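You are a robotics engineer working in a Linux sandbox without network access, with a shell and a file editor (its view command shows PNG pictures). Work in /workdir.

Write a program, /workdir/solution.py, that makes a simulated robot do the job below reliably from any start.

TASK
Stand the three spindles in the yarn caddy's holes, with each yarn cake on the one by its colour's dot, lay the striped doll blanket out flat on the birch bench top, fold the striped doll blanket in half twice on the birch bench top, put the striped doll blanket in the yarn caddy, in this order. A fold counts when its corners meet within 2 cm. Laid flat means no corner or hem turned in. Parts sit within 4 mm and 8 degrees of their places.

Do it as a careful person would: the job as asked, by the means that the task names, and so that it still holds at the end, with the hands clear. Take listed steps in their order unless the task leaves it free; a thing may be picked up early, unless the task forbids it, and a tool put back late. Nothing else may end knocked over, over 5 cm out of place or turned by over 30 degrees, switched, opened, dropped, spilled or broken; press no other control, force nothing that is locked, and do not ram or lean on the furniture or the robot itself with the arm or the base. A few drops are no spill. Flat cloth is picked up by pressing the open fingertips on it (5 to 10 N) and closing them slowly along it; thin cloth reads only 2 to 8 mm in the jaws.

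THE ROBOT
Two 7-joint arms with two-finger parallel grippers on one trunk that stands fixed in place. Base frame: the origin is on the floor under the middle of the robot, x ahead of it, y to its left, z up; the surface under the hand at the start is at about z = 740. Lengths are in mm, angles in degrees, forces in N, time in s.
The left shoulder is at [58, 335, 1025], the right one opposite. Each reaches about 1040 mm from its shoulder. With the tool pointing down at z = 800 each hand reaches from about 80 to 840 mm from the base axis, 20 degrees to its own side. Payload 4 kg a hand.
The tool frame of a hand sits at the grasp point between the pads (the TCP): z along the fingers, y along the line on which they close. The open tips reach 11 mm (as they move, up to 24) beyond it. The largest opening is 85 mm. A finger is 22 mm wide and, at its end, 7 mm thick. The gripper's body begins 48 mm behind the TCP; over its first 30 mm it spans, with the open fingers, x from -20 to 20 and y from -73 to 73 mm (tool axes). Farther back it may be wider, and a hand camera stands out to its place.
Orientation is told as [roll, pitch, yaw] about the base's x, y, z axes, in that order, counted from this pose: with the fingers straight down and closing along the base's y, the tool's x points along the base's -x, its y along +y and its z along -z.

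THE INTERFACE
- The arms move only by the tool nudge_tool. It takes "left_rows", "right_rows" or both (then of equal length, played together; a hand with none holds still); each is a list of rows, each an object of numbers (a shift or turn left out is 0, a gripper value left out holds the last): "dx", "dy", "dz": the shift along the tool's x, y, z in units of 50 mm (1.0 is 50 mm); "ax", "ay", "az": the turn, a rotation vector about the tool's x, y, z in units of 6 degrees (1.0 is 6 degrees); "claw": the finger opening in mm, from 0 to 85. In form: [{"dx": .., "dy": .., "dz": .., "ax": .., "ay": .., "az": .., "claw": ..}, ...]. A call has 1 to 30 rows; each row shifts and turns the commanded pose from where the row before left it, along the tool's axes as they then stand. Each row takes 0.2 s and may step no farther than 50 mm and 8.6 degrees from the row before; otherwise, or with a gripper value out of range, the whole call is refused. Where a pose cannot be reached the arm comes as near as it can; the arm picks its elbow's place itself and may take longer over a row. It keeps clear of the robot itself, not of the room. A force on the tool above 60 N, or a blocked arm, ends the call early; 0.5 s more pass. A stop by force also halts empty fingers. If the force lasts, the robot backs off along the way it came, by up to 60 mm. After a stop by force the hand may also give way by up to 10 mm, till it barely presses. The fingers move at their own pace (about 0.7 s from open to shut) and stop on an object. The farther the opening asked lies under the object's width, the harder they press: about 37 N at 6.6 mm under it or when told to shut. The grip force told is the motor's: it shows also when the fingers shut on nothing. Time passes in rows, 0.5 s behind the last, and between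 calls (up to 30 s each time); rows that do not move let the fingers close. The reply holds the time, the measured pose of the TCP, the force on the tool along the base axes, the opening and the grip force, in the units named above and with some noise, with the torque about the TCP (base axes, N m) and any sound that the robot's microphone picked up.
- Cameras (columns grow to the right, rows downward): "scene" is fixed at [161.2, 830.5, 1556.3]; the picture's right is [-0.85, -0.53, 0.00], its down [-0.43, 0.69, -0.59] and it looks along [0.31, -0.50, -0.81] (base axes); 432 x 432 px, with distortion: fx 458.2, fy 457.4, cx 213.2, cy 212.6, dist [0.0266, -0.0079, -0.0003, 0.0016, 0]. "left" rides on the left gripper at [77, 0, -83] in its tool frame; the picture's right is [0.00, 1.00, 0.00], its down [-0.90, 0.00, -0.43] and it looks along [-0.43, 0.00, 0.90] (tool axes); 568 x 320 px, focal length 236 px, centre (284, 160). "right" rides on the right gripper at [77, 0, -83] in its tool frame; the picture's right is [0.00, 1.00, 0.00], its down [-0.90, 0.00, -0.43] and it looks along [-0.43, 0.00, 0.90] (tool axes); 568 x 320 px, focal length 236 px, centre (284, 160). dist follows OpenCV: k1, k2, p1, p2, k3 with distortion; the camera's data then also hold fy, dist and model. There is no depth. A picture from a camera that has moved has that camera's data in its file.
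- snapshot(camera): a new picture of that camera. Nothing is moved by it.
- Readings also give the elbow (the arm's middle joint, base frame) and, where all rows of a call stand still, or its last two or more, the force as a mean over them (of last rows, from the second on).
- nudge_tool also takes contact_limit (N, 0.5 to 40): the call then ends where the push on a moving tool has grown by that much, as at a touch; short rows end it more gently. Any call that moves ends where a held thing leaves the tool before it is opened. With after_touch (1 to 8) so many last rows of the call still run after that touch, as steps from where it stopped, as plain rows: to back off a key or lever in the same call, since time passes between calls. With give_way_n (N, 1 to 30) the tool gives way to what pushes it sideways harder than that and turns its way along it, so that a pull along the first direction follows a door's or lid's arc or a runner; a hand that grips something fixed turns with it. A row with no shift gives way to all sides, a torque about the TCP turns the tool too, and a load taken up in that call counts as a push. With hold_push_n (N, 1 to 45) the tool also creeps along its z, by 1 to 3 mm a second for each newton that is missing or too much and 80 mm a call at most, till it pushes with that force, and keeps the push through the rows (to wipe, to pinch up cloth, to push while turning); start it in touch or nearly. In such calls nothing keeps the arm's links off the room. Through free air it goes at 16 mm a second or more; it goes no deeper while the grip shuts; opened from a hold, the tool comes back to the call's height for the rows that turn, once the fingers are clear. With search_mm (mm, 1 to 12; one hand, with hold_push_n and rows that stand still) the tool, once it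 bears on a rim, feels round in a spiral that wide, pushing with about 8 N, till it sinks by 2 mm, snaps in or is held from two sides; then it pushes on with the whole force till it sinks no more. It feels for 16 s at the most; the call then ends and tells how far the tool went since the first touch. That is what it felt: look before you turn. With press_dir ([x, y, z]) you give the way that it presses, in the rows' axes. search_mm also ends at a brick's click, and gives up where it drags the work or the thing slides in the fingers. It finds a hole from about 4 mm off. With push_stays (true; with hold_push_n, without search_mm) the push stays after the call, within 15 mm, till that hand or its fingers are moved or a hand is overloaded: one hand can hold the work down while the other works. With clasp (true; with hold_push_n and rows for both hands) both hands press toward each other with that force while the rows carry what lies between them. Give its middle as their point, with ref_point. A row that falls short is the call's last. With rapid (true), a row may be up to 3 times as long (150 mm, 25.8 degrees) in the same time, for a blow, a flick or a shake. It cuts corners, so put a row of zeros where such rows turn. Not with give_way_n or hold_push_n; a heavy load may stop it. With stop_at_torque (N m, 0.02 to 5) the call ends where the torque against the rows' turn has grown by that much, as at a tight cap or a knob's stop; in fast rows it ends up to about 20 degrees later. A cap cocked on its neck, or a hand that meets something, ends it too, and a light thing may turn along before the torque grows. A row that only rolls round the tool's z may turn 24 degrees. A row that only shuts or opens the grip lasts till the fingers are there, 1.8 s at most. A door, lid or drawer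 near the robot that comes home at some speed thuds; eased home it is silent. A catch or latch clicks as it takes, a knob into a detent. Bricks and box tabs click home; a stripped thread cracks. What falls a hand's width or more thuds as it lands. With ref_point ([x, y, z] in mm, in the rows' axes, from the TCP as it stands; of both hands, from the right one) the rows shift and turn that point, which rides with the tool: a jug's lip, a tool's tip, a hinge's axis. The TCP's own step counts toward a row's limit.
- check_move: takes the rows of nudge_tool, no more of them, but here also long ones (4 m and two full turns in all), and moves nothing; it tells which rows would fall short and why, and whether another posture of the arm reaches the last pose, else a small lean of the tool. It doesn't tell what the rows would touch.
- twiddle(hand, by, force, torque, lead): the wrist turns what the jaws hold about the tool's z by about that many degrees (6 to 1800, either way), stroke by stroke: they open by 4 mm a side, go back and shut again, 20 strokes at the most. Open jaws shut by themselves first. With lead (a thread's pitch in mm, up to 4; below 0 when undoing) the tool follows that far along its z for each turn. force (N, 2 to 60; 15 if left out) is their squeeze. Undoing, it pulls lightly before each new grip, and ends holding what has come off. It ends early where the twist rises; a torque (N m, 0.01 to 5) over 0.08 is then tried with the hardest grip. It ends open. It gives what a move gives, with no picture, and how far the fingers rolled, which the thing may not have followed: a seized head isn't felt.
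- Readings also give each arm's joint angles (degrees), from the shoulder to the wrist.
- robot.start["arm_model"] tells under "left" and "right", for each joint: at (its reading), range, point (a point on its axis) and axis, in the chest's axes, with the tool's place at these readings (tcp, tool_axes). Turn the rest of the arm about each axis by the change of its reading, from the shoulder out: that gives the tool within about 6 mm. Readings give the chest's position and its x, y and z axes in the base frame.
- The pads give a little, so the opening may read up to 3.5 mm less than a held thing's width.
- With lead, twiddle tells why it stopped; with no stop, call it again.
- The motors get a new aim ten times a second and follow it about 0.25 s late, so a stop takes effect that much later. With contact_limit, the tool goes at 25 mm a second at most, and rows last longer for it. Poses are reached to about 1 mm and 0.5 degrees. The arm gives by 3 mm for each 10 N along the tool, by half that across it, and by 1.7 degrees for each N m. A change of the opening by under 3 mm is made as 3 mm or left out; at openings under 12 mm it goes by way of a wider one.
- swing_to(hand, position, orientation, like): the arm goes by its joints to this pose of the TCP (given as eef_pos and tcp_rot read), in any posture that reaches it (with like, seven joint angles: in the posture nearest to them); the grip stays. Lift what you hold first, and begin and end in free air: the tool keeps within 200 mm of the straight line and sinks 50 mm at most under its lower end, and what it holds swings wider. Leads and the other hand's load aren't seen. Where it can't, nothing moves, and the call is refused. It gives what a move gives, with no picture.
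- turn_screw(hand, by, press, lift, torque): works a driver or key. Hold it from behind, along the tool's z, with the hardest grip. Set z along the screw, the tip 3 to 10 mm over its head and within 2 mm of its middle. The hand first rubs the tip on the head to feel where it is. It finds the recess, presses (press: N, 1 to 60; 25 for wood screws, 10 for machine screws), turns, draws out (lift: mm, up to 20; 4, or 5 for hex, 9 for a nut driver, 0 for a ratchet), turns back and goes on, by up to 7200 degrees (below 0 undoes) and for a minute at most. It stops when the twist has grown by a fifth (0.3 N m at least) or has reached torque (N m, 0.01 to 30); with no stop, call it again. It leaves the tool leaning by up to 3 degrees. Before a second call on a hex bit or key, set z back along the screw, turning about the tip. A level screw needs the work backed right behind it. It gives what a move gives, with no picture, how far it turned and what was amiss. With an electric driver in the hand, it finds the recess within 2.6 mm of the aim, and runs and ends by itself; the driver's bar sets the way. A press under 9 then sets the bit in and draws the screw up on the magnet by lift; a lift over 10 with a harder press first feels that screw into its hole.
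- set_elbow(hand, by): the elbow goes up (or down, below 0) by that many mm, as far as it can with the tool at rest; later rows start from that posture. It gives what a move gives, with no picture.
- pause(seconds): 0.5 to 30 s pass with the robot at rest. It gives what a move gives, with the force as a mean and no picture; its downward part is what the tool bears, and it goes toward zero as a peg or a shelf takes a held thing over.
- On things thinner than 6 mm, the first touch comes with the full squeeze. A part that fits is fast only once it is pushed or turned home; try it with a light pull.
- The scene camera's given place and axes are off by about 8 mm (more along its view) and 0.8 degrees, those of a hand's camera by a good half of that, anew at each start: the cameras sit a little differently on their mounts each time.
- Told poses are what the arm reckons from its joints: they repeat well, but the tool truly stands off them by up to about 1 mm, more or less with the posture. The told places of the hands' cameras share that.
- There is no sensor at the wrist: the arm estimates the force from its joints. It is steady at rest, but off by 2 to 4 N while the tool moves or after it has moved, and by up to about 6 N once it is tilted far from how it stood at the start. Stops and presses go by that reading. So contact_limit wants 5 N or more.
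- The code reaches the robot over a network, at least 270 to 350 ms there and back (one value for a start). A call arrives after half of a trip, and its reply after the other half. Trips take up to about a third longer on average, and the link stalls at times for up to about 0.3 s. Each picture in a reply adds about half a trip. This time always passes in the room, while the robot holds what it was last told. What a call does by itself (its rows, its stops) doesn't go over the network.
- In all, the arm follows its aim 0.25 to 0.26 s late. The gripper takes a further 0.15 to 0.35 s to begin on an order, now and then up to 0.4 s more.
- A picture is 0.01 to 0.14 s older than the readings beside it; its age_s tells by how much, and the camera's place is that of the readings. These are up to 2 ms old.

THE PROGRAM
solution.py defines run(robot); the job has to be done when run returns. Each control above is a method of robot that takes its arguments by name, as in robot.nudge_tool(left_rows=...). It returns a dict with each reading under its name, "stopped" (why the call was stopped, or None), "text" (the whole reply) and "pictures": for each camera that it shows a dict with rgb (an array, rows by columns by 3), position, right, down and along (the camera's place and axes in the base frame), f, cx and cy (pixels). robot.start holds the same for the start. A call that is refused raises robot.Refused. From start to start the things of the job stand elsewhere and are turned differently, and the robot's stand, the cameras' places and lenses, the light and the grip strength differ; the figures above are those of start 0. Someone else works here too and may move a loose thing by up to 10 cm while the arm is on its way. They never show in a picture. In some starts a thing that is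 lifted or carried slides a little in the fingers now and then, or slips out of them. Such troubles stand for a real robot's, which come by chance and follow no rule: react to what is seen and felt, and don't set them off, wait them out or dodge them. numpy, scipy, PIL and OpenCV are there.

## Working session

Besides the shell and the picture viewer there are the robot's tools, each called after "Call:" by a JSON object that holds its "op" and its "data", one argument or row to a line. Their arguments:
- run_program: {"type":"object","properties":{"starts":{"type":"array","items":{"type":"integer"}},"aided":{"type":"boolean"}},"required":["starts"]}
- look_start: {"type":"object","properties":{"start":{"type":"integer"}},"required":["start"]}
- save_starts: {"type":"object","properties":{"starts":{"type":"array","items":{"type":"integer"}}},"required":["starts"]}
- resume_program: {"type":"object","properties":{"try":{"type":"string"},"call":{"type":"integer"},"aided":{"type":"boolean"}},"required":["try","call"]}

Start 0 reads:
t: 0.0
left_eef_pos: [422.3, 600.2, 996.7]
left_tcp_rot: [0.0, 0.0, 0.0]
left_force: [0.0, 0.0, 0.0]
left_ft_torque: [0.0, 0.0, 0.0]
left_opening: 85.3
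left_finger_force: 0.0
left_joint angles: [-24.3, 22.2, 18.1, 88.9, -7.2, 70.1, -136.4]
left_elbow: [204.1, 400.9, 1414.0]
right_eef_pos: [376.1, 7.3, 1033.7]
right_tcp_rot: [0.1, 0.0, 0.1]
right_force: [0.0, 0.0, 0.0]
right_ft_torque: [0.0, 0.0, 0.0]
right_opening: 85.3
right_finger_force: 0.1
right_joint angles: [45.0, 21.9, -2.4, 81.5, 0.8, 76.6, 132.6]
right_elbow: [173.9, -223.0, 1415.0]
chest position: [0.1, -0.1, 1024.7]
chest axes: [[1.0, 0.0004, 0.0], [-0.0004, 1.0, 0.0], [0.0, 0.0, 1.0]]
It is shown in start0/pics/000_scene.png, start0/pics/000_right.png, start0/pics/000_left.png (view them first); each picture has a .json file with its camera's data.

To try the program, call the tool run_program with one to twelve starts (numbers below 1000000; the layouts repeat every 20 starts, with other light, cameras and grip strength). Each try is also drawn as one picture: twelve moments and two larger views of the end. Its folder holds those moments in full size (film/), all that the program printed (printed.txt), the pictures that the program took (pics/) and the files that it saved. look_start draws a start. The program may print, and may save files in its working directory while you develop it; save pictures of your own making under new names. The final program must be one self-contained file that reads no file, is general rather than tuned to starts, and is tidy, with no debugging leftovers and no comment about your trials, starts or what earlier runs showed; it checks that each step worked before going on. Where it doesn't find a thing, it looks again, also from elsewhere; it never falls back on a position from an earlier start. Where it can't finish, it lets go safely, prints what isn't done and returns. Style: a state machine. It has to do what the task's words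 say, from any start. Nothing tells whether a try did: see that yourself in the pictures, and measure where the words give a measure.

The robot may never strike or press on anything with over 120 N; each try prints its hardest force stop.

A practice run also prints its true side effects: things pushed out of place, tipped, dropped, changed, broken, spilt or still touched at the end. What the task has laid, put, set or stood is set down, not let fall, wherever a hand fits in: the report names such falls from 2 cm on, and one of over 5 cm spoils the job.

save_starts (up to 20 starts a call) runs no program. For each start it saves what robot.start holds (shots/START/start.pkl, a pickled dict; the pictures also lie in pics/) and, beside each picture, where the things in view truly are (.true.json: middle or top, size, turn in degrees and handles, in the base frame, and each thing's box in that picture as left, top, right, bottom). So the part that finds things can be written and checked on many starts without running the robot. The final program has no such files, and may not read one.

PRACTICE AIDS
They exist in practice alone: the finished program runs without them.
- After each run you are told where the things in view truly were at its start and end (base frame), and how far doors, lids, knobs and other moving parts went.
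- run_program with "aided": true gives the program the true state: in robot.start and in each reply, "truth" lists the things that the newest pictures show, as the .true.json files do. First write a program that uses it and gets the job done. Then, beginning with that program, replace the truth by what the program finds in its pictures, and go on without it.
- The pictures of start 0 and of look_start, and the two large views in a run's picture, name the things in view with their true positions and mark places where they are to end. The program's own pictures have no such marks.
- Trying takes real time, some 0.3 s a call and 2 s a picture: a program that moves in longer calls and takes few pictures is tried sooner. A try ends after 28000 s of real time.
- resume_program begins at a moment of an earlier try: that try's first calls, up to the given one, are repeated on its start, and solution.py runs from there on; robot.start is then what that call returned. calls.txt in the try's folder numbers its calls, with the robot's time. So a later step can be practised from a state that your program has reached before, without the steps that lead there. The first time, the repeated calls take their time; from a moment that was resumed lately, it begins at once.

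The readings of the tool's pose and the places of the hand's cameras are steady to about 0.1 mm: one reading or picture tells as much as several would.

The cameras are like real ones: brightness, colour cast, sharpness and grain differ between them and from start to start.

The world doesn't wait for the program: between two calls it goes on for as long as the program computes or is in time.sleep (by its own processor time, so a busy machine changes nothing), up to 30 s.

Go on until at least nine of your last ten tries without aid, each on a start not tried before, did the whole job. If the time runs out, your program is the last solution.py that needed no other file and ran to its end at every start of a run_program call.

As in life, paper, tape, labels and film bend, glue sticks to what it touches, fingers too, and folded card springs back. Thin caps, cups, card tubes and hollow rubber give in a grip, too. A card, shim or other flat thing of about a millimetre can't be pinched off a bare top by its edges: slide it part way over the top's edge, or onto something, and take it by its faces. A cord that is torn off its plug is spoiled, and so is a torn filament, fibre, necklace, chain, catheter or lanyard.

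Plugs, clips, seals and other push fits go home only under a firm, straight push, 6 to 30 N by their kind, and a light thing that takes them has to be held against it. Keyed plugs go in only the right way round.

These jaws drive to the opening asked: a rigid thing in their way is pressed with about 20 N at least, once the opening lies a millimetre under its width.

```bash
cd /workdir; ls -laR . | head -50; cat start0/pics/*.json; nproc; free -g; python3 -c "import numpy, scipy, cv2, PIL, sys; print(sys.version, numpy.__version__, scipy.__version__, cv2.__version__)"
```

```text
.:
total 16
drwxr-xr-x  4 agent agent 4096 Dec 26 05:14 .
drwxr-xr-x 22 root  root  4096 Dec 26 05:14 ..
drwxr-xr-x  2 agent agent 4096 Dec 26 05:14 pics
drwxr-xr-x  3 agent agent 4096 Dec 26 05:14 start0

./pics:
total 8
drwxr-xr-x 2 agent agent 4096 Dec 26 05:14 .
drwxr-xr-x 4 agent agent 4096 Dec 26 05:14 ..

./start0:
total 12
drwxr-xr-x 3 agent agent 4096 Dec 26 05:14 .
drwxr-xr-x 4 agent agent 4096 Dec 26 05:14 ..
drwxr-xr-x 2 agent agent 4096 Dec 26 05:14 pics

./start0/pics:
total 768
drwxr-xr-x 2 agent agent   4096 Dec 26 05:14 .
drwxr-xr-x 3 agent agent   4096 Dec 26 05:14 ..
-rw-r--r-- 1 agent agent    190 Jan  1  1970 000_left.json
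-rw-r--r-- 1 agent agent 215073 Jan  1  1970 000_left.png
-rw-r--r-- 1 agent agent    190 Jan  1  1970 000_right.json
-rw-r--r-- 1 agent agent 231210 Jan  1  1970 000_right.png
-rw-r--r-- 1 agent agent    275 Jan  1  1970 000_scene.json
-rw-r--r-- 1 agent agent 313498 Jan  1  1970 000_scene.png
{"position": [346.1, 600.5, 1079.5], "right": [-0.0019, 1.0, 0.0], "down": [0.9026, 0.0017, 0.4306], "along": [0.4306, 0.0009, -0.9026], "f": 236.3, "cx": 284.0, "cy": 160.0, "age_s": 0.103}{"position": [300.4, 7.2, 1116.7], "right": [-0.002, 1.0, 0.0012], "down": [0.9027, 0.0013, 0.4303], "along": [0.4303, 0.0019, -0.9027], "f": 236.3, "cx": 284.0, "cy": 160.0, "age_s": 0.092}{"position": [161.2, 830.5, 1556.3], "right": [-0.8507, -0.5257, 0.0], "down": [-0.4259, 0.6892, -0.5862], "along": [0.3082, -0.4987, -0.8101], "f": 458.2, "cx": 213.2, "cy": 212.6, "fy": 457.4, "dist": [0.0266, -0.0079, -0.0003, 0.0016, 0], "model": "radial", "age_s": 0.11}2
               total        used        free      shared  buff/cache   available
Mem:               3           0           3           0           0           3
Swap:              0           0           0
3.13.15 (main, Aug  5 2026, 12:25:43) [GCC 15.3.0] 2.3.5 1.16.1 4.12.0
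```

View /workdir/start0/pics/000_scene.png

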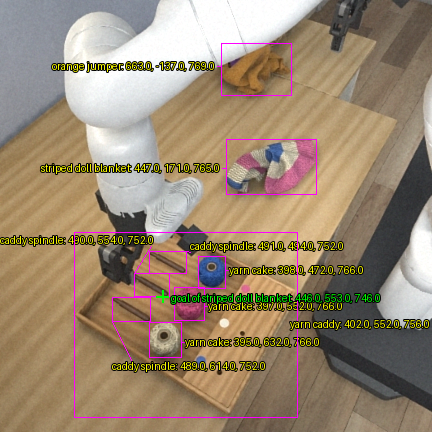

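View /workdir/start0/pics/000_right.png

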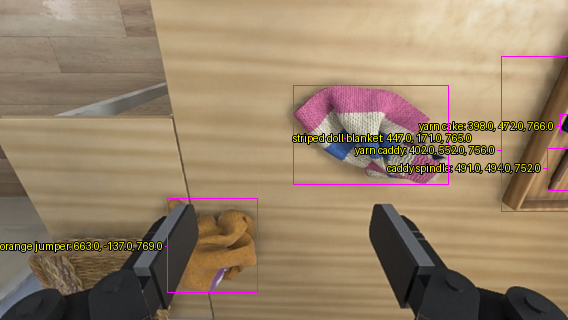

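View /workdir/start0/pics/000_left.png

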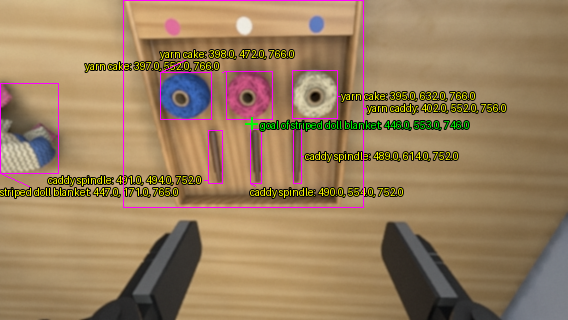

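Call:
{"op": "save_starts", "data": {
  "starts": [0,1,2,3,4,5,6,7,8,9,10,11,12,13,14,15,16,17,18,19]
}}

```text
shots/0: start.pkl, pics/000_scene.true.json, pics/000_right.true.json, pics/000_left.true.json
shots/1: start.pkl, pics/000_scene.true.json, pics/000_right.true.json, pics/000_left.true.json
shots/2: start.pkl, pics/000_scene.true.json, pics/000_right.true.json, pics/000_left.true.json
shots/3: start.pkl, pics/000_scene.true.json, pics/000_right.true.json, pics/000_left.true.json
shots/4: start.pkl, pics/000_scene.true.json, pics/000_right.true.json, pics/000_left.true.json
shots/5: start.pkl, pics/000_scene.true.json, pics/000_right.true.json, pics/000_left.true.json
shots/6: start.pkl, pics/000_scene.true.json, pics/000_right.true.json, pics/000_left.true.json
shots/7: start.pkl, pics/000_scene.true.json, pics/000_right.true.json, pics/000_left.true.json
shots/8: start.pkl, pics/000_scene.true.json, pics/000_right.true.json, pics/000_left.true.json
shots/9: start.pkl, pics/000_scene.true.json, pics/000_right.true.json, pics/000_left.true.json
shots/10: start.pkl, pics/000_scene.true.json, pics/000_right.true.json, pics/000_left.true.json
shots/11: start.pkl, pics/000_scene.true.json, pics/000_right.true.json, pics/000_left.true.json
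shots/12: start.pkl, pics/000_scene.true.json, pics/000_right.true.json, pics/000_left.true.json
shots/13: start.pkl, pics/000_scene.true.json, pics/000_right.true.json, pics/000_left.true.json
shots/14: start.pkl, pics/000_scene.true.json, pics/000_right.true.json, pics/000_left.true.json
shots/15: start.pkl, pics/000_scene.true.json, pics/000_right.true.json, pics/000_left.true.json
shots/16: start.pkl, pics/000_scene.true.json, pics/000_right.true.json, pics/000_left.true.json
shots/17: start.pkl, pics/000_scene.true.json, pics/000_right.true.json, pics/000_left.true.json
shots/18: start.pkl, pics/000_scene.true.json, pics/000_right.true.json, pics/000_left.true.json
shots/19: start.pkl, pics/000_scene.true.json, pics/000_right.true.json, pics/000_left.true.json
```

Call:
{"op": "look_start", "data": {
  "start": 1
}}

```text
t: 0.0
left_eef_pos: [428.2, 547.1, 1089.3]
left_tcp_rot: [0.0, 0.1, 0.1]
left_force: [0.0, 0.0, 0.0]
left_ft_torque: [0.0, 0.0, 0.0]
left_opening: 85.1
left_finger_force: 0.1
left_joint angles: [-10.5, 16.4, 28.0, 80.6, -7.6, 84.9, -141.8]
left_elbow: [177.8, 357.8, 1428.0]
right_eef_pos: [453.8, 74.1, 1026.3]
right_tcp_rot: [0.0, 0.0, 0.0]
right_force: [0.0, 0.0, 0.0]
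right_ft_torque: [0.0, 0.0, 0.0]
right_opening: 85.1
right_finger_force: 0.0
right_joint angles: [47.2, 36.5, 3.5, 58.4, -2.1, 85.1, 135.8]
right_elbow: [233.9, -149.1, 1362.9]
chest position: [-0.0, -0.0, 1024.8]
chest axes: [[1.0, 0.0004, 0.0], [-0.0004, 1.0, 0.0], [0.0, 0.0, 1.0]]
pictures: runs/002_start1/pics/000_scene.png, runs/002_start1/pics/000_right.png, runs/002_start1/pics/000_left.png
```

```bash
cd /workdir; ls shots/0 shots/0/pics; cat shots/0/pics/000_scene.true.json; echo; cat shots/0/pics/000_left.true.json; python3 -c "
import pickle
d=pickle.load(open('shots/0/start.pkl','rb'))
for k,v in d.items():
    if k=='pictures':
        for c,p in v.items(): print(c,{a:(b if a!='rgb' else b.shape) for a,b in p.items()})
    else: print(k,repr(v))
"
```

```text
shots/0:
pics
start.pkl

shots/0/pics:
000_left.json
000_left.png
000_left.true.json
000_right.json
000_right.png
000_right.true.json
000_scene.json
000_scene.png
000_scene.true.json
{"time_s": 0.0, "things": [{"name": "caddy spindle", "centre": [491.0, 494.0, 752.0], "size": [11.0, 11.0, 85.0], "yaw": 91.0, "tilt": 90, "foot_top_z": [746.0, 757.0], "box": [149, 251, 186, 273]}, {"name": "yarn cake", "centre": [397.0, 552.0, 766.0], "size": [54.0, 51.0, 40.0], "yaw": -89.0, "tilt": 0, "foot_top_z": [746.0, 786.0], "box": [174, 287, 204, 320]}, {"name": "caddy spindle", "centre": [490.0, 554.0, 752.0], "size": [11.0, 11.0, 85.0], "yaw": 91.0, "tilt": 90, "foot_top_z": [746.0, 757.0], "box": [134, 273, 169, 296]}, {"name": "yarn cake", "centre": [395.0, 632.0, 766.0], "size": [54.0, 51.0, 40.0], "yaw": -89.0, "tilt": 0, "foot_top_z": [746.0, 786.0], "box": [149, 322, 181, 357]}, {"name": "caddy spindle", "centre": [489.0, 614.0, 752.0], "size": [11.0, 11.0, 85.0], "yaw": 91.0, "tilt": 90, "foot_top_z":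 [746.0, 757.0], "box": [112, 297, 150, 321]}, {"name": "yarn cake", "centre": [398.0, 472.0, 766.0], "size": [54.0, 51.0, 40.0], "yaw": -89.0, "tilt": 0, "foot_top_z": [746.0, 786.0], "box": [198, 256, 225, 288]}, {"name": "striped doll blanket", "centre": [447.0, 171.0, 765.0], "corners": [[353.0, 84.0, 749.0], [394.0, 24.0, 744.0], [507.0, 199.0, 743.0], [466.0, 267.0, 776.0]], "top_z": 812.0, "own_corners": [[462.0, 152.0, 743.0], [462.0, 260.0, 743.0], [402.0, 236.0, 758.0], [377.0, 44.0, 743.0]], "lies_open": 0.26, "box": [226, 139, 316, 194]}, {"name": "birch bench top", "top": [635.0, 455.0, 740.0], "size": [1230.0, 780.0], "yaw": -90.0}, {"name": "yarn caddy", "top": [446.0, 553.0, 746.0], "size": [240.0, 226.0], "yaw": 91.0}, {"name": "yarn caddy", "centre": [402.0, 552.0, 756.0], "size": [256.0, 330.0, 32.0], "yaw": 91.0, "tilt": 0, "foot_top_z": [740.0, 772.0], "box": [74, 232, 297, 417]}, {"name": "orange jumper", "centre": [663.0, -137.0, 769.0], "corners": [[593.0, -64.0, 750.0], [561.0, -205.0, 742.0], [767.0, -147.0, 745.0], [696.0, -52.0, 770.0]], "top_z": 846.0, "own_corners": [[769.0, -144.0, 744.0], [565.0, -207.0, 743.0], [609.0, -148.0, 743.0], [660.0, -86.0, 743.0]], "lies_open": 0.17, "neck": [694.0, -191.0, 741.0], "box": [221, 43, 291, 95]}]}
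{"time_s": 0.0, "things": [{"name": "caddy spindle", "centre": [491.0, 494.0, 752.0], "size": [11.0, 11.0, 85.0], "yaw": 91.0, "tilt": 90, "foot_top_z": [746.0, 757.0], "box": [208, 130, 222, 183]}, {"name": "yarn cake", "centre": [397.0, 552.0, 766.0], "size": [54.0, 51.0, 40.0], "yaw": -89.0, "tilt": 0, "foot_top_z": [746.0, 786.0], "box": [226, 71, 272, 119]}, {"name": "caddy spindle", "centre": [490.0, 554.0, 752.0], "size": [11.0, 11.0, 85.0], "yaw": 91.0, "tilt": 90, "foot_top_z": [746.0, 757.0], "box": [250, 129, 261, 183]}, {"name": "yarn cake", "centre": [395.0, 632.0, 766.0], "size": [54.0, 51.0, 40.0], "yaw": -89.0, "tilt": 0, "foot_top_z": [746.0, 786.0], "box": [292, 70, 337, 118]}, {"name": "caddy spindle", "centre": [489.0, 614.0, 752.0], "size": [11.0, 11.0, 85.0], "yaw": 91.0, "tilt": 90, "foot_top_z": [746.0, 757.0], "box": [293, 129, 301, 183]}, {"name": "yarn cake", "centre": [398.0, 472.0, 766.0], "size": [54.0, 51.0, 40.0], "yaw": -89.0, "tilt": 0, "foot_top_z": [746.0, 786.0], "box": [160, 72, 211, 119]}, {"name": "striped doll blanket", "centre": [447.0, 171.0, 765.0], "corners": [[353.0, 84.0, 749.0], [394.0, 24.0, 744.0], [507.0, 199.0, 743.0], [466.0, 267.0, 776.0]], "top_z": 812.0, "own_corners": [[462.0, 152.0, 743.0], [462.0, 260.0, 743.0], [402.0, 236.0, 758.0], [377.0, 44.0, 743.0]], "lies_open": 0.26, "box": [0, 83, 58, 173]}, {"name": "birch bench top", "top": [635.0, 455.0, 740.0], "size": [1230.0, 780.0], "yaw": -90.0}, {"name": "yarn caddy", "top": [446.0, 553.0, 746.0], "size": [240.0, 226.0], "yaw": 91.0}, {"name": "yarn caddy", "centre": [402.0, 552.0, 756.0], "size": [256.0, 330.0, 32.0], "yaw": 91.0, "tilt": 0, "foot_top_z": [740.0, 772.0], "box": [123, 0, 363, 207]}, {"name": "orange jumper", "centre": [663.0, -137.0, 769.0], "corners":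 [[593.0, -64.0, 750.0], [561.0, -205.0, 742.0], [767.0, -147.0, 745.0], [696.0, -52.0, 770.0]], "top_z": 846.0, "own_corners": [[769.0, -144.0, 744.0], [565.0, -207.0, 743.0], [609.0, -148.0, 743.0], [660.0, -86.0, 743.0]], "lies_open": 0.17, "neck": [694.0, -191.0, 741.0]}]}stopped None
text 't: 0.0\nleft_eef_pos: [422.3, 600.2, 996.7]\nleft_tcp_rot: [0.0, 0.0, 0.0]\nleft_force: [0.0, 0.0, 0.0]\nleft_ft_torque: [0.0, 0.0, 0.0]\nleft_opening: 85.3\nleft_finger_force: 0.0\nleft_joint angles: [-24.3, 22.2, 18.1, 88.9, -7.2, 70.1, -136.4]\nleft_elbow: [204.1, 400.9, 1414.0]\nright_eef_pos: [376.1, 7.3, 1033.7]\nright_tcp_rot: [0.1, 0.0, 0.1]\nright_force: [0.0, 0.0, 0.0]\nright_ft_torque: [0.0, 0.0, 0.0]\nright_opening: 85.3\nright_finger_force: 0.1\nright_joint angles: [45.0, 21.9, -2.4, 81.5, 0.8, 76.6, 132.6]\nright_elbow: [173.9, -223.0, 1415.0]\nchest position: [0.1, -0.1, 1024.7]\nchest axes: [[1.0, 0.0004, 0.0], [-0.0004, 1.0, 0.0], [0.0, 0.0, 1.0]]'
t 0.0
left_eef_pos [422.3, 600.2, 996.7]
left_tcp_rot [0.0, 0.0, 0.0]
left_force [0.0, 0.0, 0.0]
left_ft_torque [0.0, 0.0, 0.0]
left_opening 85.3
left_finger_force 0.0
left_joint angles [-24.3, 22.2, 18.1, 88.9, -7.2, 70.1, -136.4]
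left_elbow [204.1, 400.9, 1414.0]
right_eef_pos [376.1, 7.3, 1033.7]
right_tcp_rot [0.1, 0.0, 0.1]
right_force [0.0, 0.0, 0.0]
right_ft_torque [0.0, 0.0, 0.0]
right_opening 85.3
right_finger_force 0.1
right_joint angles [45.0, 21.9, -2.4, 81.5, 0.8, 76.6, 132.6]
right_elbow [173.9, -223.0, 1415.0]
chest position [0.1, -0.1, 1024.7]
chest axes [[1.0, 0.0004, 0.0], [-0.0004, 1.0, 0.0], [0.0, 0.0, 1.0]]
scene {'position': array([ 161.2,  830.5, 1556.3]), 'right': array([-0.8507, -0.5257,  0.    ]), 'down': array([-0.4259,  0.6892, -0.5862]), 'along': array([ 0.3082, -0.4987, -0.8101]), 'f': 458.2, 'cx': 213.2, 'cy': 212.6, 'fy': 457.4, 'dist': array([ 0.0266, -0.0079, -0.0003,  0.0016,  0.    ]), 'model': 'radial', 'age_s': 0.11, 'rgb': (432, 432, 3)}
right {'position': array([ 300.4,    7.2, 1116.7]), 'right': array([-0.002 ,  1.    ,  0.0012]), 'down': array([0.9027, 0.0013, 0.4303]), 'along': array([ 0.4303,  0.0019, -0.9027]), 'f': 236.3, 'cx': 284.0, 'cy': 160.0, 'age_s': 0.092, 'rgb': (320, 568, 3)}
left {'position': array([ 346.1,  600.5, 1079.5]), 'right': array([-0.0019,  1.    ,  0.    ]), 'down': array([0.9026, 0.0017, 0.4306]), 'along': array([ 4.306e-01,  9.000e-04, -9.026e-01]), 'f': 236.3, 'cx': 284.0, 'cy': 160.0, 'age_s': 0.103, 'rgb': (320, 568, 3)}
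arm_model {'left': {'at': [-24.29, 22.16, 18.14, 88.87, -7.19, 70.13, -136.38], 'range': [[-175.0, 175.0], [-126.0, 126.0], [-175.0, 175.0], [2.0, 145.0], [-175.0, 175.0], [-117.0, 117.0], [-175.0, 175.0]], 'point': [[60.0, 330.0, -128.4], [57.8, 334.9, 0.0], [127.5, 373.4, 194.8], [204.0, 401.2, 388.9], [350.1, 531.7, 317.3], [422.3, 600.3, 281.3], [422.4, 600.1, 113.8]], 'axis': [[0.0, 0.0, -1.0], [-0.4114, 0.9115, 0.0], [0.3438, 0.1552, 0.9261], [-0.6537, 0.7475, 0.1174], [0.6808, 0.6488, -0.34], [-0.69, 0.7239, -0.0003], [0.0, -0.0004, -1.0]], 'slides': [False, False, False, False, False, False, False], 'tcp': [422.4, 600.1, -28.2], 'tool_axes': [[-1.0, -0.0001, 0.0], [-0.0001, 1.0, -0.0004], [0.0, -0.0004, -1.0]]}, 'right': {'at': [45.04, 21.86, -2.35, 81.48, 0.84, 76.64, 132.61], 'range': [[-175.0, 175.0], [-126.0, 126.0], [-175.0, 175.0], [2.0, 145.0], [-175.0, 175.0], [-117.0, 117.0], [-175.0, 175.0]], 'point': [[60.0, -330.0, -128.4], [63.8, -333.8, 0.0], [123.7, -282.9, 195.3], [174.3, -223.1, 390.6], [306.8, -69.4, 342.7], [376.4, 6.6, 318.3], [376.3, 6.9, 150.8]], 'axis': [[0.0, 0.0, 1.0], [-0.7077, 0.7066, 0.0], [-0.2631, -0.2635, -0.9281], [-0.734, 0.679, 0.0153], [-0.6582, -0.7167, 0.2304], [-0.7364, 0.6766, 0.0009], [0.0002, -0.0012, 1.0]], 'slides': [False, False, False, False, False, False, False], 'tcp': [376.2, 7.1, 8.8], 'tool_axes': [[-1.0, -0.0006, 0.0002], [-0.0006, 1.0, 0.0012], [-0.0002, 0.0012, -1.0]]}}
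```

```bash
cd /workdir; mkdir -p tmp; python3 -c "
from PIL import Image
import pickle
for nm,rng in (('a',range(0,9)),('b',range(9,18))):
    im=Image.new('RGB',(432*3,432*3))
    for j,i in enumerate(rng):
        d=pickle.load(open(f'shots/{i}/start.pkl','rb'))
        im.paste(Image.fromarray(d['pictures']['scene']['rgb']),((j%3)*432,(j//3)*432))
    im.save(f'tmp/scenes_{nm}.png')
"
```

```text
(no output)
```

View /workdir/tmp/scenes_a.png

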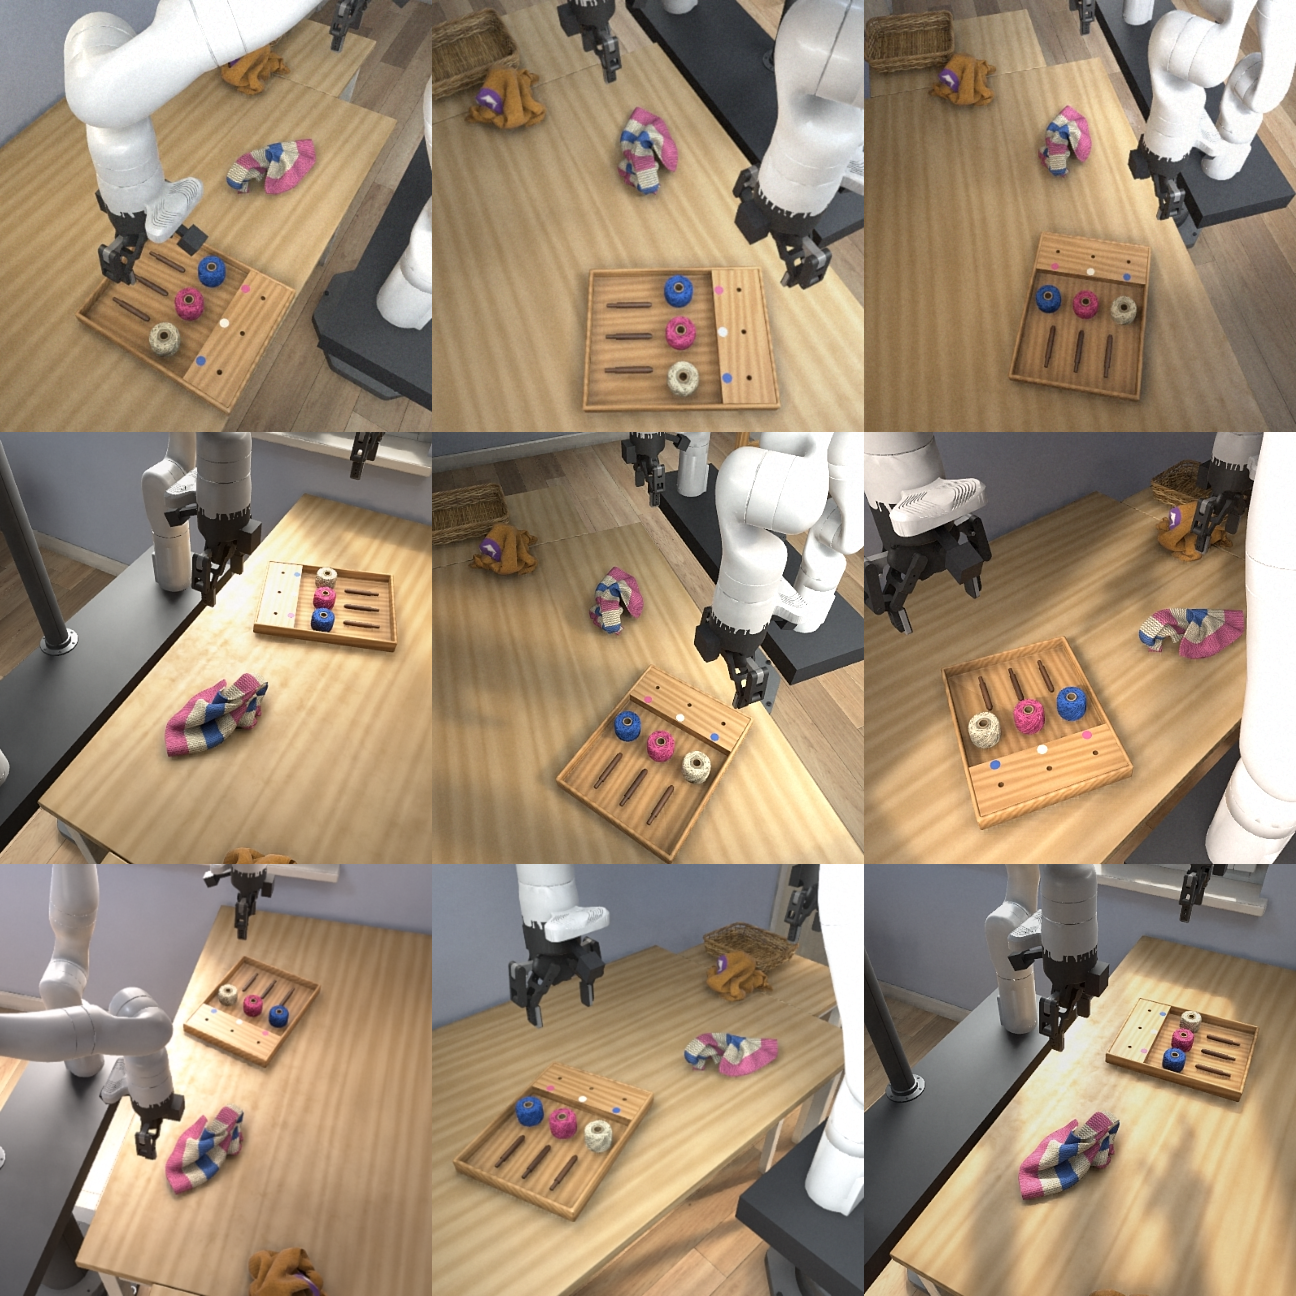

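View /workdir/tmp/scenes_b.png

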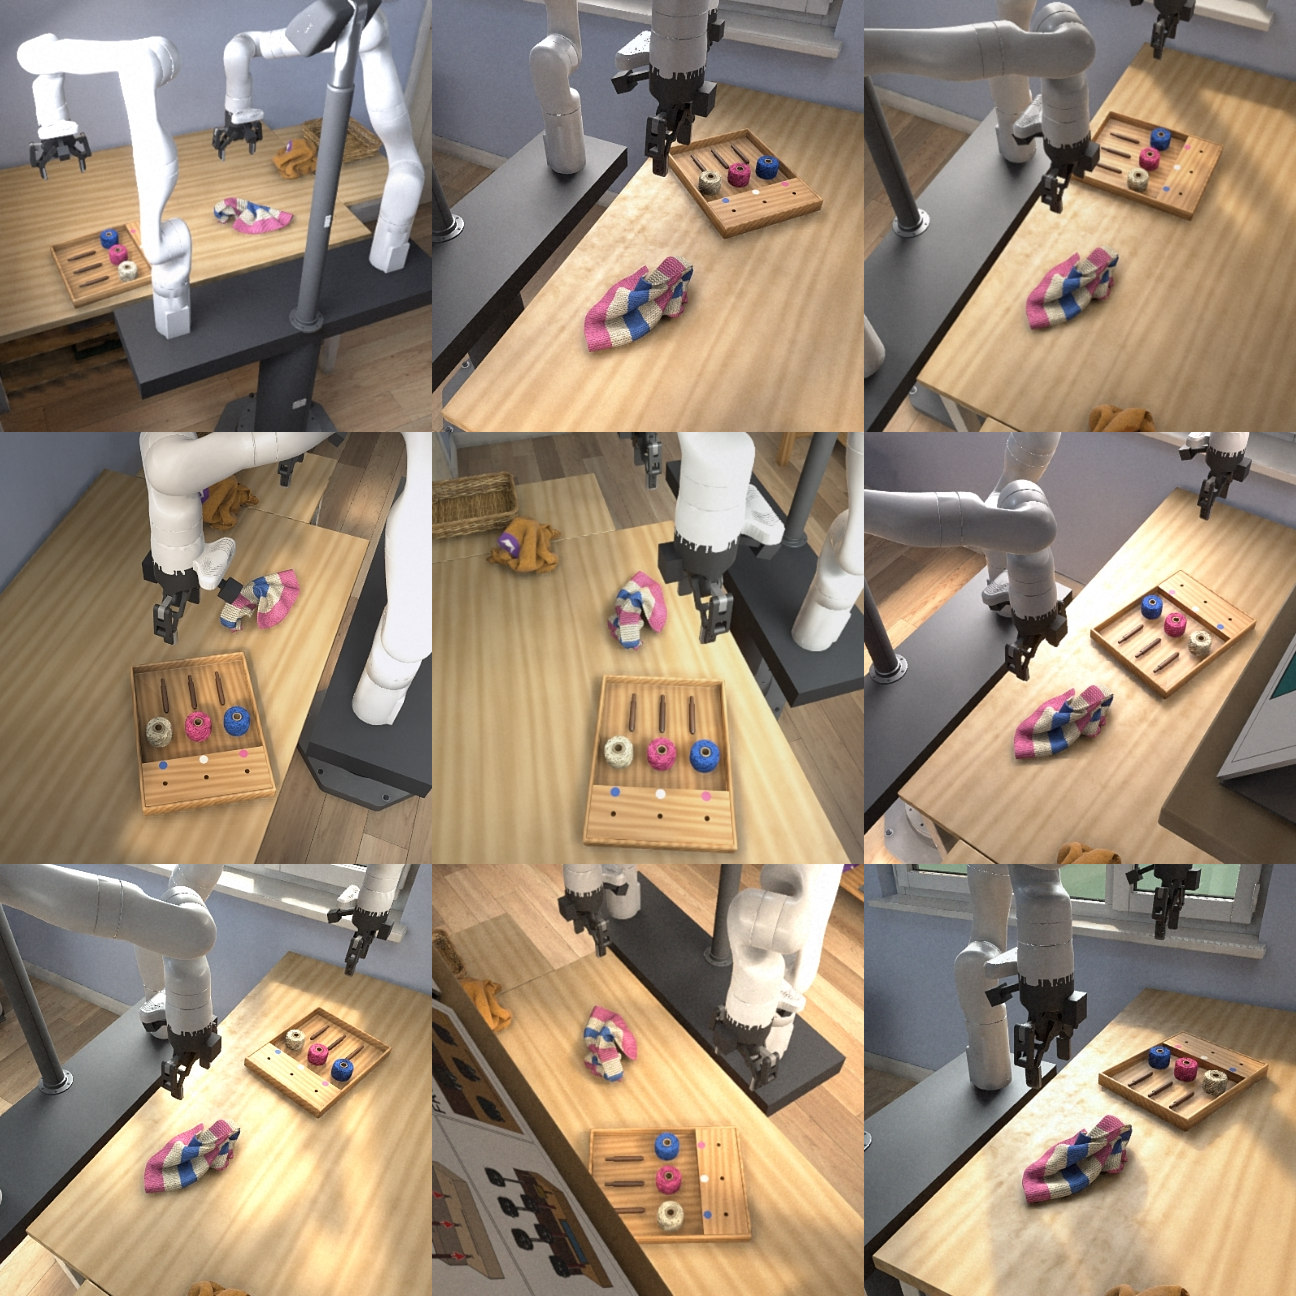

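```bash
cd /workdir; python3 -c "
import json,pickle
for i in range(20):
    T={}
    for c in ('scene','left','right'):
        for t in json.load(open(f'shots/{i}/pics/000_{c}.true.json'))['things']:
            t=dict(t); t.pop('box',None)
            T[json.dumps(t)]=t
    d=pickle.load(open(f'shots/{i}/start.pkl','rb'))
    print('---',i,d['left_eef_pos'],d['right_eef_pos'],d['chest position'],d['pictures']['scene']['position'], d['pictures']['left']['f'],d['pictures']['left']['rgb'].shape, d['pictures']['scene']['rgb'].shape)
    for t in T.values():
        n=t['name']
        if n=='yarn caddy' and 'centre' in t: print('  caddy',t['centre'],t['size'],t['yaw'])
        elif n=='birch bench top': print('  bench',t['top'],t['size'],t['yaw'])
        elif n=='striped doll blanket': print('  blanket',t['centre'],t['own_corners'],t['top_z'],t['lies_open'])
        elif n=='orange jumper': print('  jumper',t['centre'])
        elif n not in ('caddy spindle','yarn cake','yarn caddy'): print('  ',t)
"
```

```text
--- 0 [422.3, 600.2, 996.7] [376.1, 7.3, 1033.7] [0.1, -0.1, 1024.7] [ 161.2  830.5 1556.3] 236.3 (320, 568, 3) (432, 432, 3)
  blanket [447.0, 171.0, 765.0] [[462.0, 152.0, 743.0], [462.0, 260.0, 743.0], [402.0, 236.0, 758.0], [377.0, 44.0, 743.0]] 812.0 0.26
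  bench [635.0, 455.0, 740.0] [1230.0, 780.0] -90.0
  caddy [402.0, 552.0, 756.0] [256.0, 330.0, 32.0] 91.0
  jumper [663.0, -137.0, 769.0]
--- 1 [428.2, 547.1, 1089.3] [453.8, 74.1, 1026.3] [-0.0, -0.0, 1024.8] [ 682.9  745.  1645.3] 236.3 (320, 568, 3) (432, 432, 3)
  blanket [397.0, 121.0, 765.0] [[412.0, 102.0, 743.0], [412.0, 210.0, 743.0], [352.0, 186.0, 758.0], [327.0, -6.0, 743.0]] 812.0 0.26
  bench [585.0, 405.0, 740.0] [1230.0, 780.0] -90.0
  caddy [523.0, 506.0, 756.0] [256.0, 330.0, 32.0] 64.0
  jumper [613.0, -187.0, 769.0]
--- 2 [357.0, 527.2, 1005.2] [370.2, 68.4, 1057.2] [0.1, 0.3, 1024.9] [ 609.5  930.  1666.3] 236.3 (320, 568, 3) (432, 432, 3)
  blanket [447.0, 171.0, 765.0] [[462.0, 152.0, 743.0], [462.0, 260.0, 743.0], [402.0, 236.0, 758.0], [377.0, 44.0, 743.0]] 812.0 0.26
  bench [635.0, 455.0, 740.0] [1230.0, 780.0] -90.0
  caddy [507.0, 618.0, 756.0] [256.0, 330.0, 32.0] 156.0
--- 3 [452.9, 488.8, 1094.0] [374.0, 38.5, 1073.1] [0.1, 0.1, 1024.7] [ 660.8 -465.5 1546.2] 236.3 (320, 568, 3) (432, 432, 3)
  blanket [397.0, 20.0, 765.0] [[412.0, 1.0, 743.0], [412.0, 110.0, 743.0], [352.0, 86.0, 758.0], [327.0, -106.0, 743.0]] 812.0 0.26
  bench [585.0, 305.0, 740.0] [1230.0, 780.0] -90.0
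  caddy [451.0, 430.0, 756.0] [256.0, 330.0, 32.0] 108.0
--- 4 [464.3, 592.1, 1028.3] [373.4, 47.0, 1014.0] [0.1, 0.1, 1024.8] [ 730.6  920.  1581.9] 236.3 (320, 568, 3) (432, 432, 3)
  blanket [497.0, 121.0, 765.0] [[512.0, 102.0, 743.0], [512.0, 210.0, 743.0], [452.0, 186.0, 758.0], [427.0, -6.0, 743.0]] 812.0 0.26
  bench [685.0, 405.0, 740.0] [1230.0, 780.0] -90.0
  caddy [543.0, 541.0, 756.0] [256.0, 330.0, 32.0] 125.0
--- 5 [435.5, 517.0, 1092.8] [375.9, 1.7, 984.6] [0.1, 0.1, 1024.7] [  12.5  699.  1461.4] 236.3 (320, 568, 3) (432, 432, 3)
  blanket [397.0, 21.0, 765.0] [[412.0, 2.0, 743.0], [412.0, 110.0, 743.0], [352.0, 86.0, 758.0], [327.0, -106.0, 743.0]] 812.0 0.26
  bench [585.0, 305.0, 740.0] [1230.0, 780.0] -90.0
  caddy [446.0, 404.0, 756.0] [256.0, 330.0, 32.0] 67.0
  jumper [613.0, -287.0, 769.0]
--- 6 [427.2, 548.4, 1093.8] [375.7, 23.1, 988.7] [0.1, -0.1, 1024.9] [ 633.5 -519.9 1918.1] 236.3 (320, 568, 3) (432, 432, 3)
  blanket [447.0, 171.0, 765.0] [[462.0, 152.0, 743.0], [462.0, 260.0, 743.0], [402.0, 236.0, 758.0], [377.0, 44.0, 743.0]] 812.0 0.26
  bench [635.0, 455.0, 740.0] [1230.0, 780.0] -90.0
  caddy [443.0, 621.0, 756.0] [256.0, 330.0, 32.0] 163.0
  jumper [663.0, -137.0, 769.0]
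--- 7 [446.5, 605.7, 1055.8] [373.2, 46.6, 1048.0] [0.0, -0.2, 1024.7] [ -87.1  936.2 1435.4] 236.3 (320, 568, 3) (432, 432, 3)
  blanket [447.0, 171.0, 765.0] [[462.0, 152.0, 743.0], [462.0, 260.0, 743.0], [402.0, 236.0, 758.0], [377.0, 44.0, 743.0]] 812.0 0.26
  bench [635.0, 455.0, 740.0] [1230.0, 780.0] -90.0
  caddy [497.0, 607.0, 756.0] [256.0, 330.0, 32.0] -158.0
  jumper [663.0, -137.0, 769.0]
--- 8 [425.1, 509.1, 1069.0] [375.5, 22.1, 1075.4] [0.0, -0.1, 1024.8] [ 641.9 -471.9 1532.6] 236.3 (320, 568, 3) (432, 432, 3)
  blanket [397.0, 20.0, 765.0] [[412.0, 1.0, 743.0], [412.0, 110.0, 743.0], [352.0, 86.0, 758.0], [327.0, -106.0, 743.0]] 812.0 0.26
  bench [585.0, 305.0, 740.0] [1230.0, 780.0] -90.0
  caddy [487.0, 428.0, 756.0] [256.0, 330.0, 32.0] 93.0
--- 9 [350.2, 509.9, 1082.3] [375.9, 15.9, 1009.3] [-0.1, 0.0, 1024.8] [-933.   627.  1910.4] 236.3 (320, 568, 3) (432, 432, 3)
  blanket [397.0, -30.0, 765.0] [[412.0, -49.0, 743.0], [412.0, 60.0, 743.0], [352.0, 36.0, 758.0], [327.0, -156.0, 743.0]] 812.0 0.26
  bench [585.0, 255.0, 740.0] [1230.0, 780.0] -90.0
  caddy [346.0, 404.0, 756.0] [256.0, 330.0, 32.0] -175.0
--- 10 [328.8, 493.6, 983.7] [454.7, 67.7, 1063.6] [-0.0, -0.1, 1024.8] [ 683.9 -515.5 1489.3] 236.3 (320, 568, 3) (432, 432, 3)
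  blanket [447.0, 20.0, 765.0] [[462.0, 1.0, 743.0], [462.0, 110.0, 743.0], [402.0, 86.0, 758.0], [377.0, -106.0, 743.0]] 812.0 0.26
  bench [635.0, 305.0, 740.0] [1230.0, 780.0] -90.0
  caddy [477.0, 448.0, 756.0] [256.0, 330.0, 32.0] -132.0
--- 11 [358.0, 556.8, 1021.5] [376.7, 0.9, 1082.4] [-0.1, 0.0, 1024.9] [ 691.5 -596.9 1866.4] 236.3 (320, 568, 3) (432, 432, 3)
  blanket [397.0, 20.0, 765.0] [[412.0, 1.0, 743.0], [412.0, 110.0, 743.0], [352.0, 86.0, 758.0], [327.0, -106.0, 743.0]] 812.0 0.26
  bench [585.0, 305.0, 740.0] [1230.0, 780.0] -90.0
  caddy [390.0, 425.0, 756.0] [256.0, 330.0, 32.0] -90.0
--- 12 [410.0, 515.3, 1094.2] [375.2, 25.6, 1049.0] [-0.3, 0.1, 1024.8] [ 135.8 1049.1 1842.7] 236.3 (320, 568, 3) (432, 432, 3)
  blanket [397.0, 170.0, 765.0] [[412.0, 151.0, 743.0], [412.0, 260.0, 743.0], [352.0, 236.0, 758.0], [327.0, 44.0, 743.0]] 812.0 0.26
  bench [585.0, 455.0, 740.0] [1230.0, 780.0] -90.0
  caddy [385.0, 526.0, 756.0] [256.0, 330.0, 32.0] 31.0
  jumper [613.0, -137.0, 769.0]
--- 13 [425.6, 460.7, 1085.4] [375.3, 27.5, 1034.0] [-0.2, -0.1, 1024.9] [ 601.   830.5 1540.2] 236.3 (320, 568, 3) (432, 432, 3)
  blanket [447.0, 170.0, 765.0] [[462.0, 151.0, 743.0], [462.0, 260.0, 743.0], [402.0, 236.0, 758.0], [377.0, 44.0, 743.0]] 812.0 0.26
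  bench [635.0, 455.0, 740.0] [1230.0, 780.0] -90.0
  caddy [484.0, 517.0, 756.0] [256.0, 330.0, 32.0] -19.0
  jumper [663.0, -137.0, 769.0]
--- 14 [454.0, 594.3, 1057.5] [373.6, 42.2, 1040.6] [-0.1, -0.1, 1024.7] [ 791.4 -445.3 1849.5] 236.3 (320, 568, 3) (432, 432, 3)
  blanket [397.0, 120.0, 765.0] [[412.0, 101.0, 743.0], [412.0, 210.0, 743.0], [352.0, 186.0, 758.0], [327.0, -6.0, 743.0]] 812.0 0.26
  bench [585.0, 405.0, 740.0] [1230.0, 780.0] -90.0
  caddy [458.0, 474.0, 756.0] [256.0, 330.0, 32.0] -15.0
  jumper [613.0, -187.0, 769.0]
--- 15 [504.1, 558.5, 1000.1] [376.1, 15.6, 1000.5] [-0.1, -0.1, 1024.8] [ 688.8 -428.8 1588.8] 236.3 (320, 568, 3) (432, 432, 3)
  blanket [397.0, 21.0, 765.0] [[412.0, 2.0, 743.0], [412.0, 110.0, 743.0], [352.0, 86.0, 758.0], [327.0, -106.0, 743.0]] 812.0 0.26
  bench [585.0, 305.0, 740.0] [1230.0, 780.0] -90.0
  caddy [498.0, 452.0, 756.0] [256.0, 330.0, 32.0] 166.0
  jumper [613.0, -287.0, 769.0]
--- 16 [349.2, 510.4, 1093.1] [373.3, 48.0, 1049.6] [0.1, 0.0, 1024.7] [ 812.4  912.8 1899.9] 236.3 (320, 568, 3) (432, 432, 3)
  blanket [397.0, 121.0, 765.0] [[412.0, 102.0, 743.0], [412.0, 210.0, 743.0], [352.0, 186.0, 758.0], [327.0, -6.0, 743.0]] 812.0 0.26
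  bench [585.0, 405.0, 740.0] [1230.0, 780.0] -90.0
  caddy [479.0, 493.0, 756.0] [256.0, 330.0, 32.0] 57.0
  jumper [613.0, -187.0, 769.0]
--- 17 [390.0, 555.8, 1087.2] [368.6, 74.7, 994.5] [0.1, -0.0, 1024.7] [ 685.2 -461.1 1356.3] 236.3 (320, 568, 3) (432, 432, 3)
  blanket [397.0, 171.0, 765.0] [[412.0, 152.0, 743.0], [412.0, 260.0, 743.0], [352.0, 236.0, 758.0], [327.0, 44.0, 743.0]] 812.0 0.26
  bench [585.0, 455.0, 740.0] [1230.0, 780.0] -90.0
  caddy [472.0, 537.0, 756.0] [256.0, 330.0, 32.0] -21.0
  jumper [613.0, -137.0, 769.0]
--- 18 [426.5, 650.8, 1024.4] [373.1, 45.2, 1052.7] [0.1, 0.2, 1024.7] [ 705.1 -544.8 1365.3] 236.3 (320, 568, 3) (432, 432, 3)
  blanket [447.0, 20.0, 765.0] [[462.0, 1.0, 743.0], [462.0, 110.0, 743.0], [402.0, 86.0, 758.0], [377.0, -106.0, 743.0]] 812.0 0.26
  bench [635.0, 305.0, 740.0] [1230.0, 780.0] -90.0
  caddy [440.0, 425.0, 756.0] [256.0, 330.0, 32.0] -90.0
--- 19 [342.9, 507.7, 1085.9] [453.6, 75.1, 1031.8] [-0.1, -0.1, 1024.8] [ 373.5  911.4 1447.9] 236.3 (320, 568, 3) (432, 432, 3)
  blanket [447.0, 70.0, 765.0] [[462.0, 51.0, 743.0], [462.0, 160.0, 743.0], [402.0, 136.0, 758.0], [377.0, -56.0, 743.0]] 812.0 0.26
  bench [635.0, 355.0, 740.0] [1230.0, 780.0] -90.0
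  caddy [440.0, 475.0, 756.0] [256.0, 330.0, 32.0] -90.0
```

View /workdir/runs/002_start1/pics/000_scene.png

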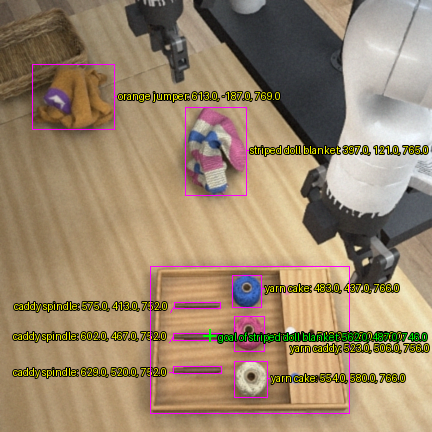

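```bash
mkdir -p /workdir/dev && cd /workdir && cat > dev/base0.py <<'EOF'
import time, math, pickle
import numpy as np
import cv2
from scipy.spatial.transform import Rotation as Rot

R0 = np.diag([-1.0, 1.0, -1.0])
def rpy(r, p, y):
    return Rot.from_euler('xyz', [r, p, y], degrees=True).as_matrix() @ R0
def to_rpy(R):
    return Rot.from_matrix(R @ R0.T).as_euler('xyz', degrees=True)
def pose_of(st, h):
    return np.array(st[h + '_eef_pos'], float), rpy(*st[h + '_tcp_rot'])
def rows_between(p0, Ra, p1, Rb, n=None, step=40, turn=8):
    rv = Rot.from_matrix(Ra.T @ Rb).as_rotvec()
    if n is None:
        n = max(1, math.ceil(np.linalg.norm(p1 - p0) / step), math.ceil(np.degrees(np.linalg.norm(rv)) / turn))
    rows = []
    R = Ra.copy()
    for i in range(n):
        d = R.T @ (p1 - p0) / n / 50
        a = np.degrees(rv) / n / 6
        rows.append(dict(dx=d[0], dy=d[1], dz=d[2], ax=a[0], ay=a[1], az=a[2]))
        R = R @ Rot.from_rotvec(rv / n).as_matrix()
    return [{k: float(v) for k, v in r.items()} for r in rows]
class B:
    def __init__(s, robot):
        s.r = robot; s.st = robot.start
    def go(s, h, p, R, claw=None, **kw):
        p0, Ra = pose_of(s.st, h)
        rows = rows_between(p0, Ra, np.array(p, float), R, step=kw.pop('step', 40))
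        if claw is not None:
            for r in rows: r['claw'] = claw
        t = time.time()
        while rows:
            s.st = s.r.nudge_tool(**{h + '_rows': rows[:30]}, **kw); rows = rows[30:]
        print('go', h, np.round(p, 1), np.round(to_rpy(R), 1), '->', s.st[h + '_eef_pos'], s.st[h + '_tcp_rot'], s.st[h + '_force'], s.st[h+'_opening'], s.st['stopped'], 't', s.st['t'], 'real %.1f' % (time.time() - t), list(s.st.get('pictures', {})))
        return s.st
    def snap(s, c):
        t = time.time()
        r = s.r.snapshot(camera=c)
        print('snap', c, 'real %.1f' % (time.time() - t), list(r))
        return r
EOF
cat dev/base0.py > solution.py; cat >> solution.py <<'EOF'
def run(robot):
    b = B(robot)
    print([m for m in dir(robot) if not m.startswith('_')])
    b.go('left', [520, 553, 900], rpy(0, 0, 0))
    print(b.st['text'])
    r = b.snap('left'); print(r['text'])
    b.go('left', [520, 553, 820], rpy(0, 0, 0))
    b.snap('left')
    b.go('left', [490, 590, 800], rpy(0, 0, 90))
    b.snap('left')
    b.go('left', [330, 553, 830], rpy(0, 0, 0))
    b.snap('left')
    b.go('left', [400, 553, 830], rpy(0, 0, 0))
    b.snap('left')
    b.go('left', [420, 553, 1000], rpy(0, 0, 0))
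    b.go('right', [470, 160, 900], rpy(0, 0, 0))
    b.snap('right')
    b.go('right', [470, 160, 900], rpy(0, 25, 0))
    b.snap('right')
    print(robot.check_move(right_rows=[dict(dx=-10)])['text'])
    print(robot.check_move(right_rows=[dict(dx=-1)]))
EOF
```

```text
(no output)
```

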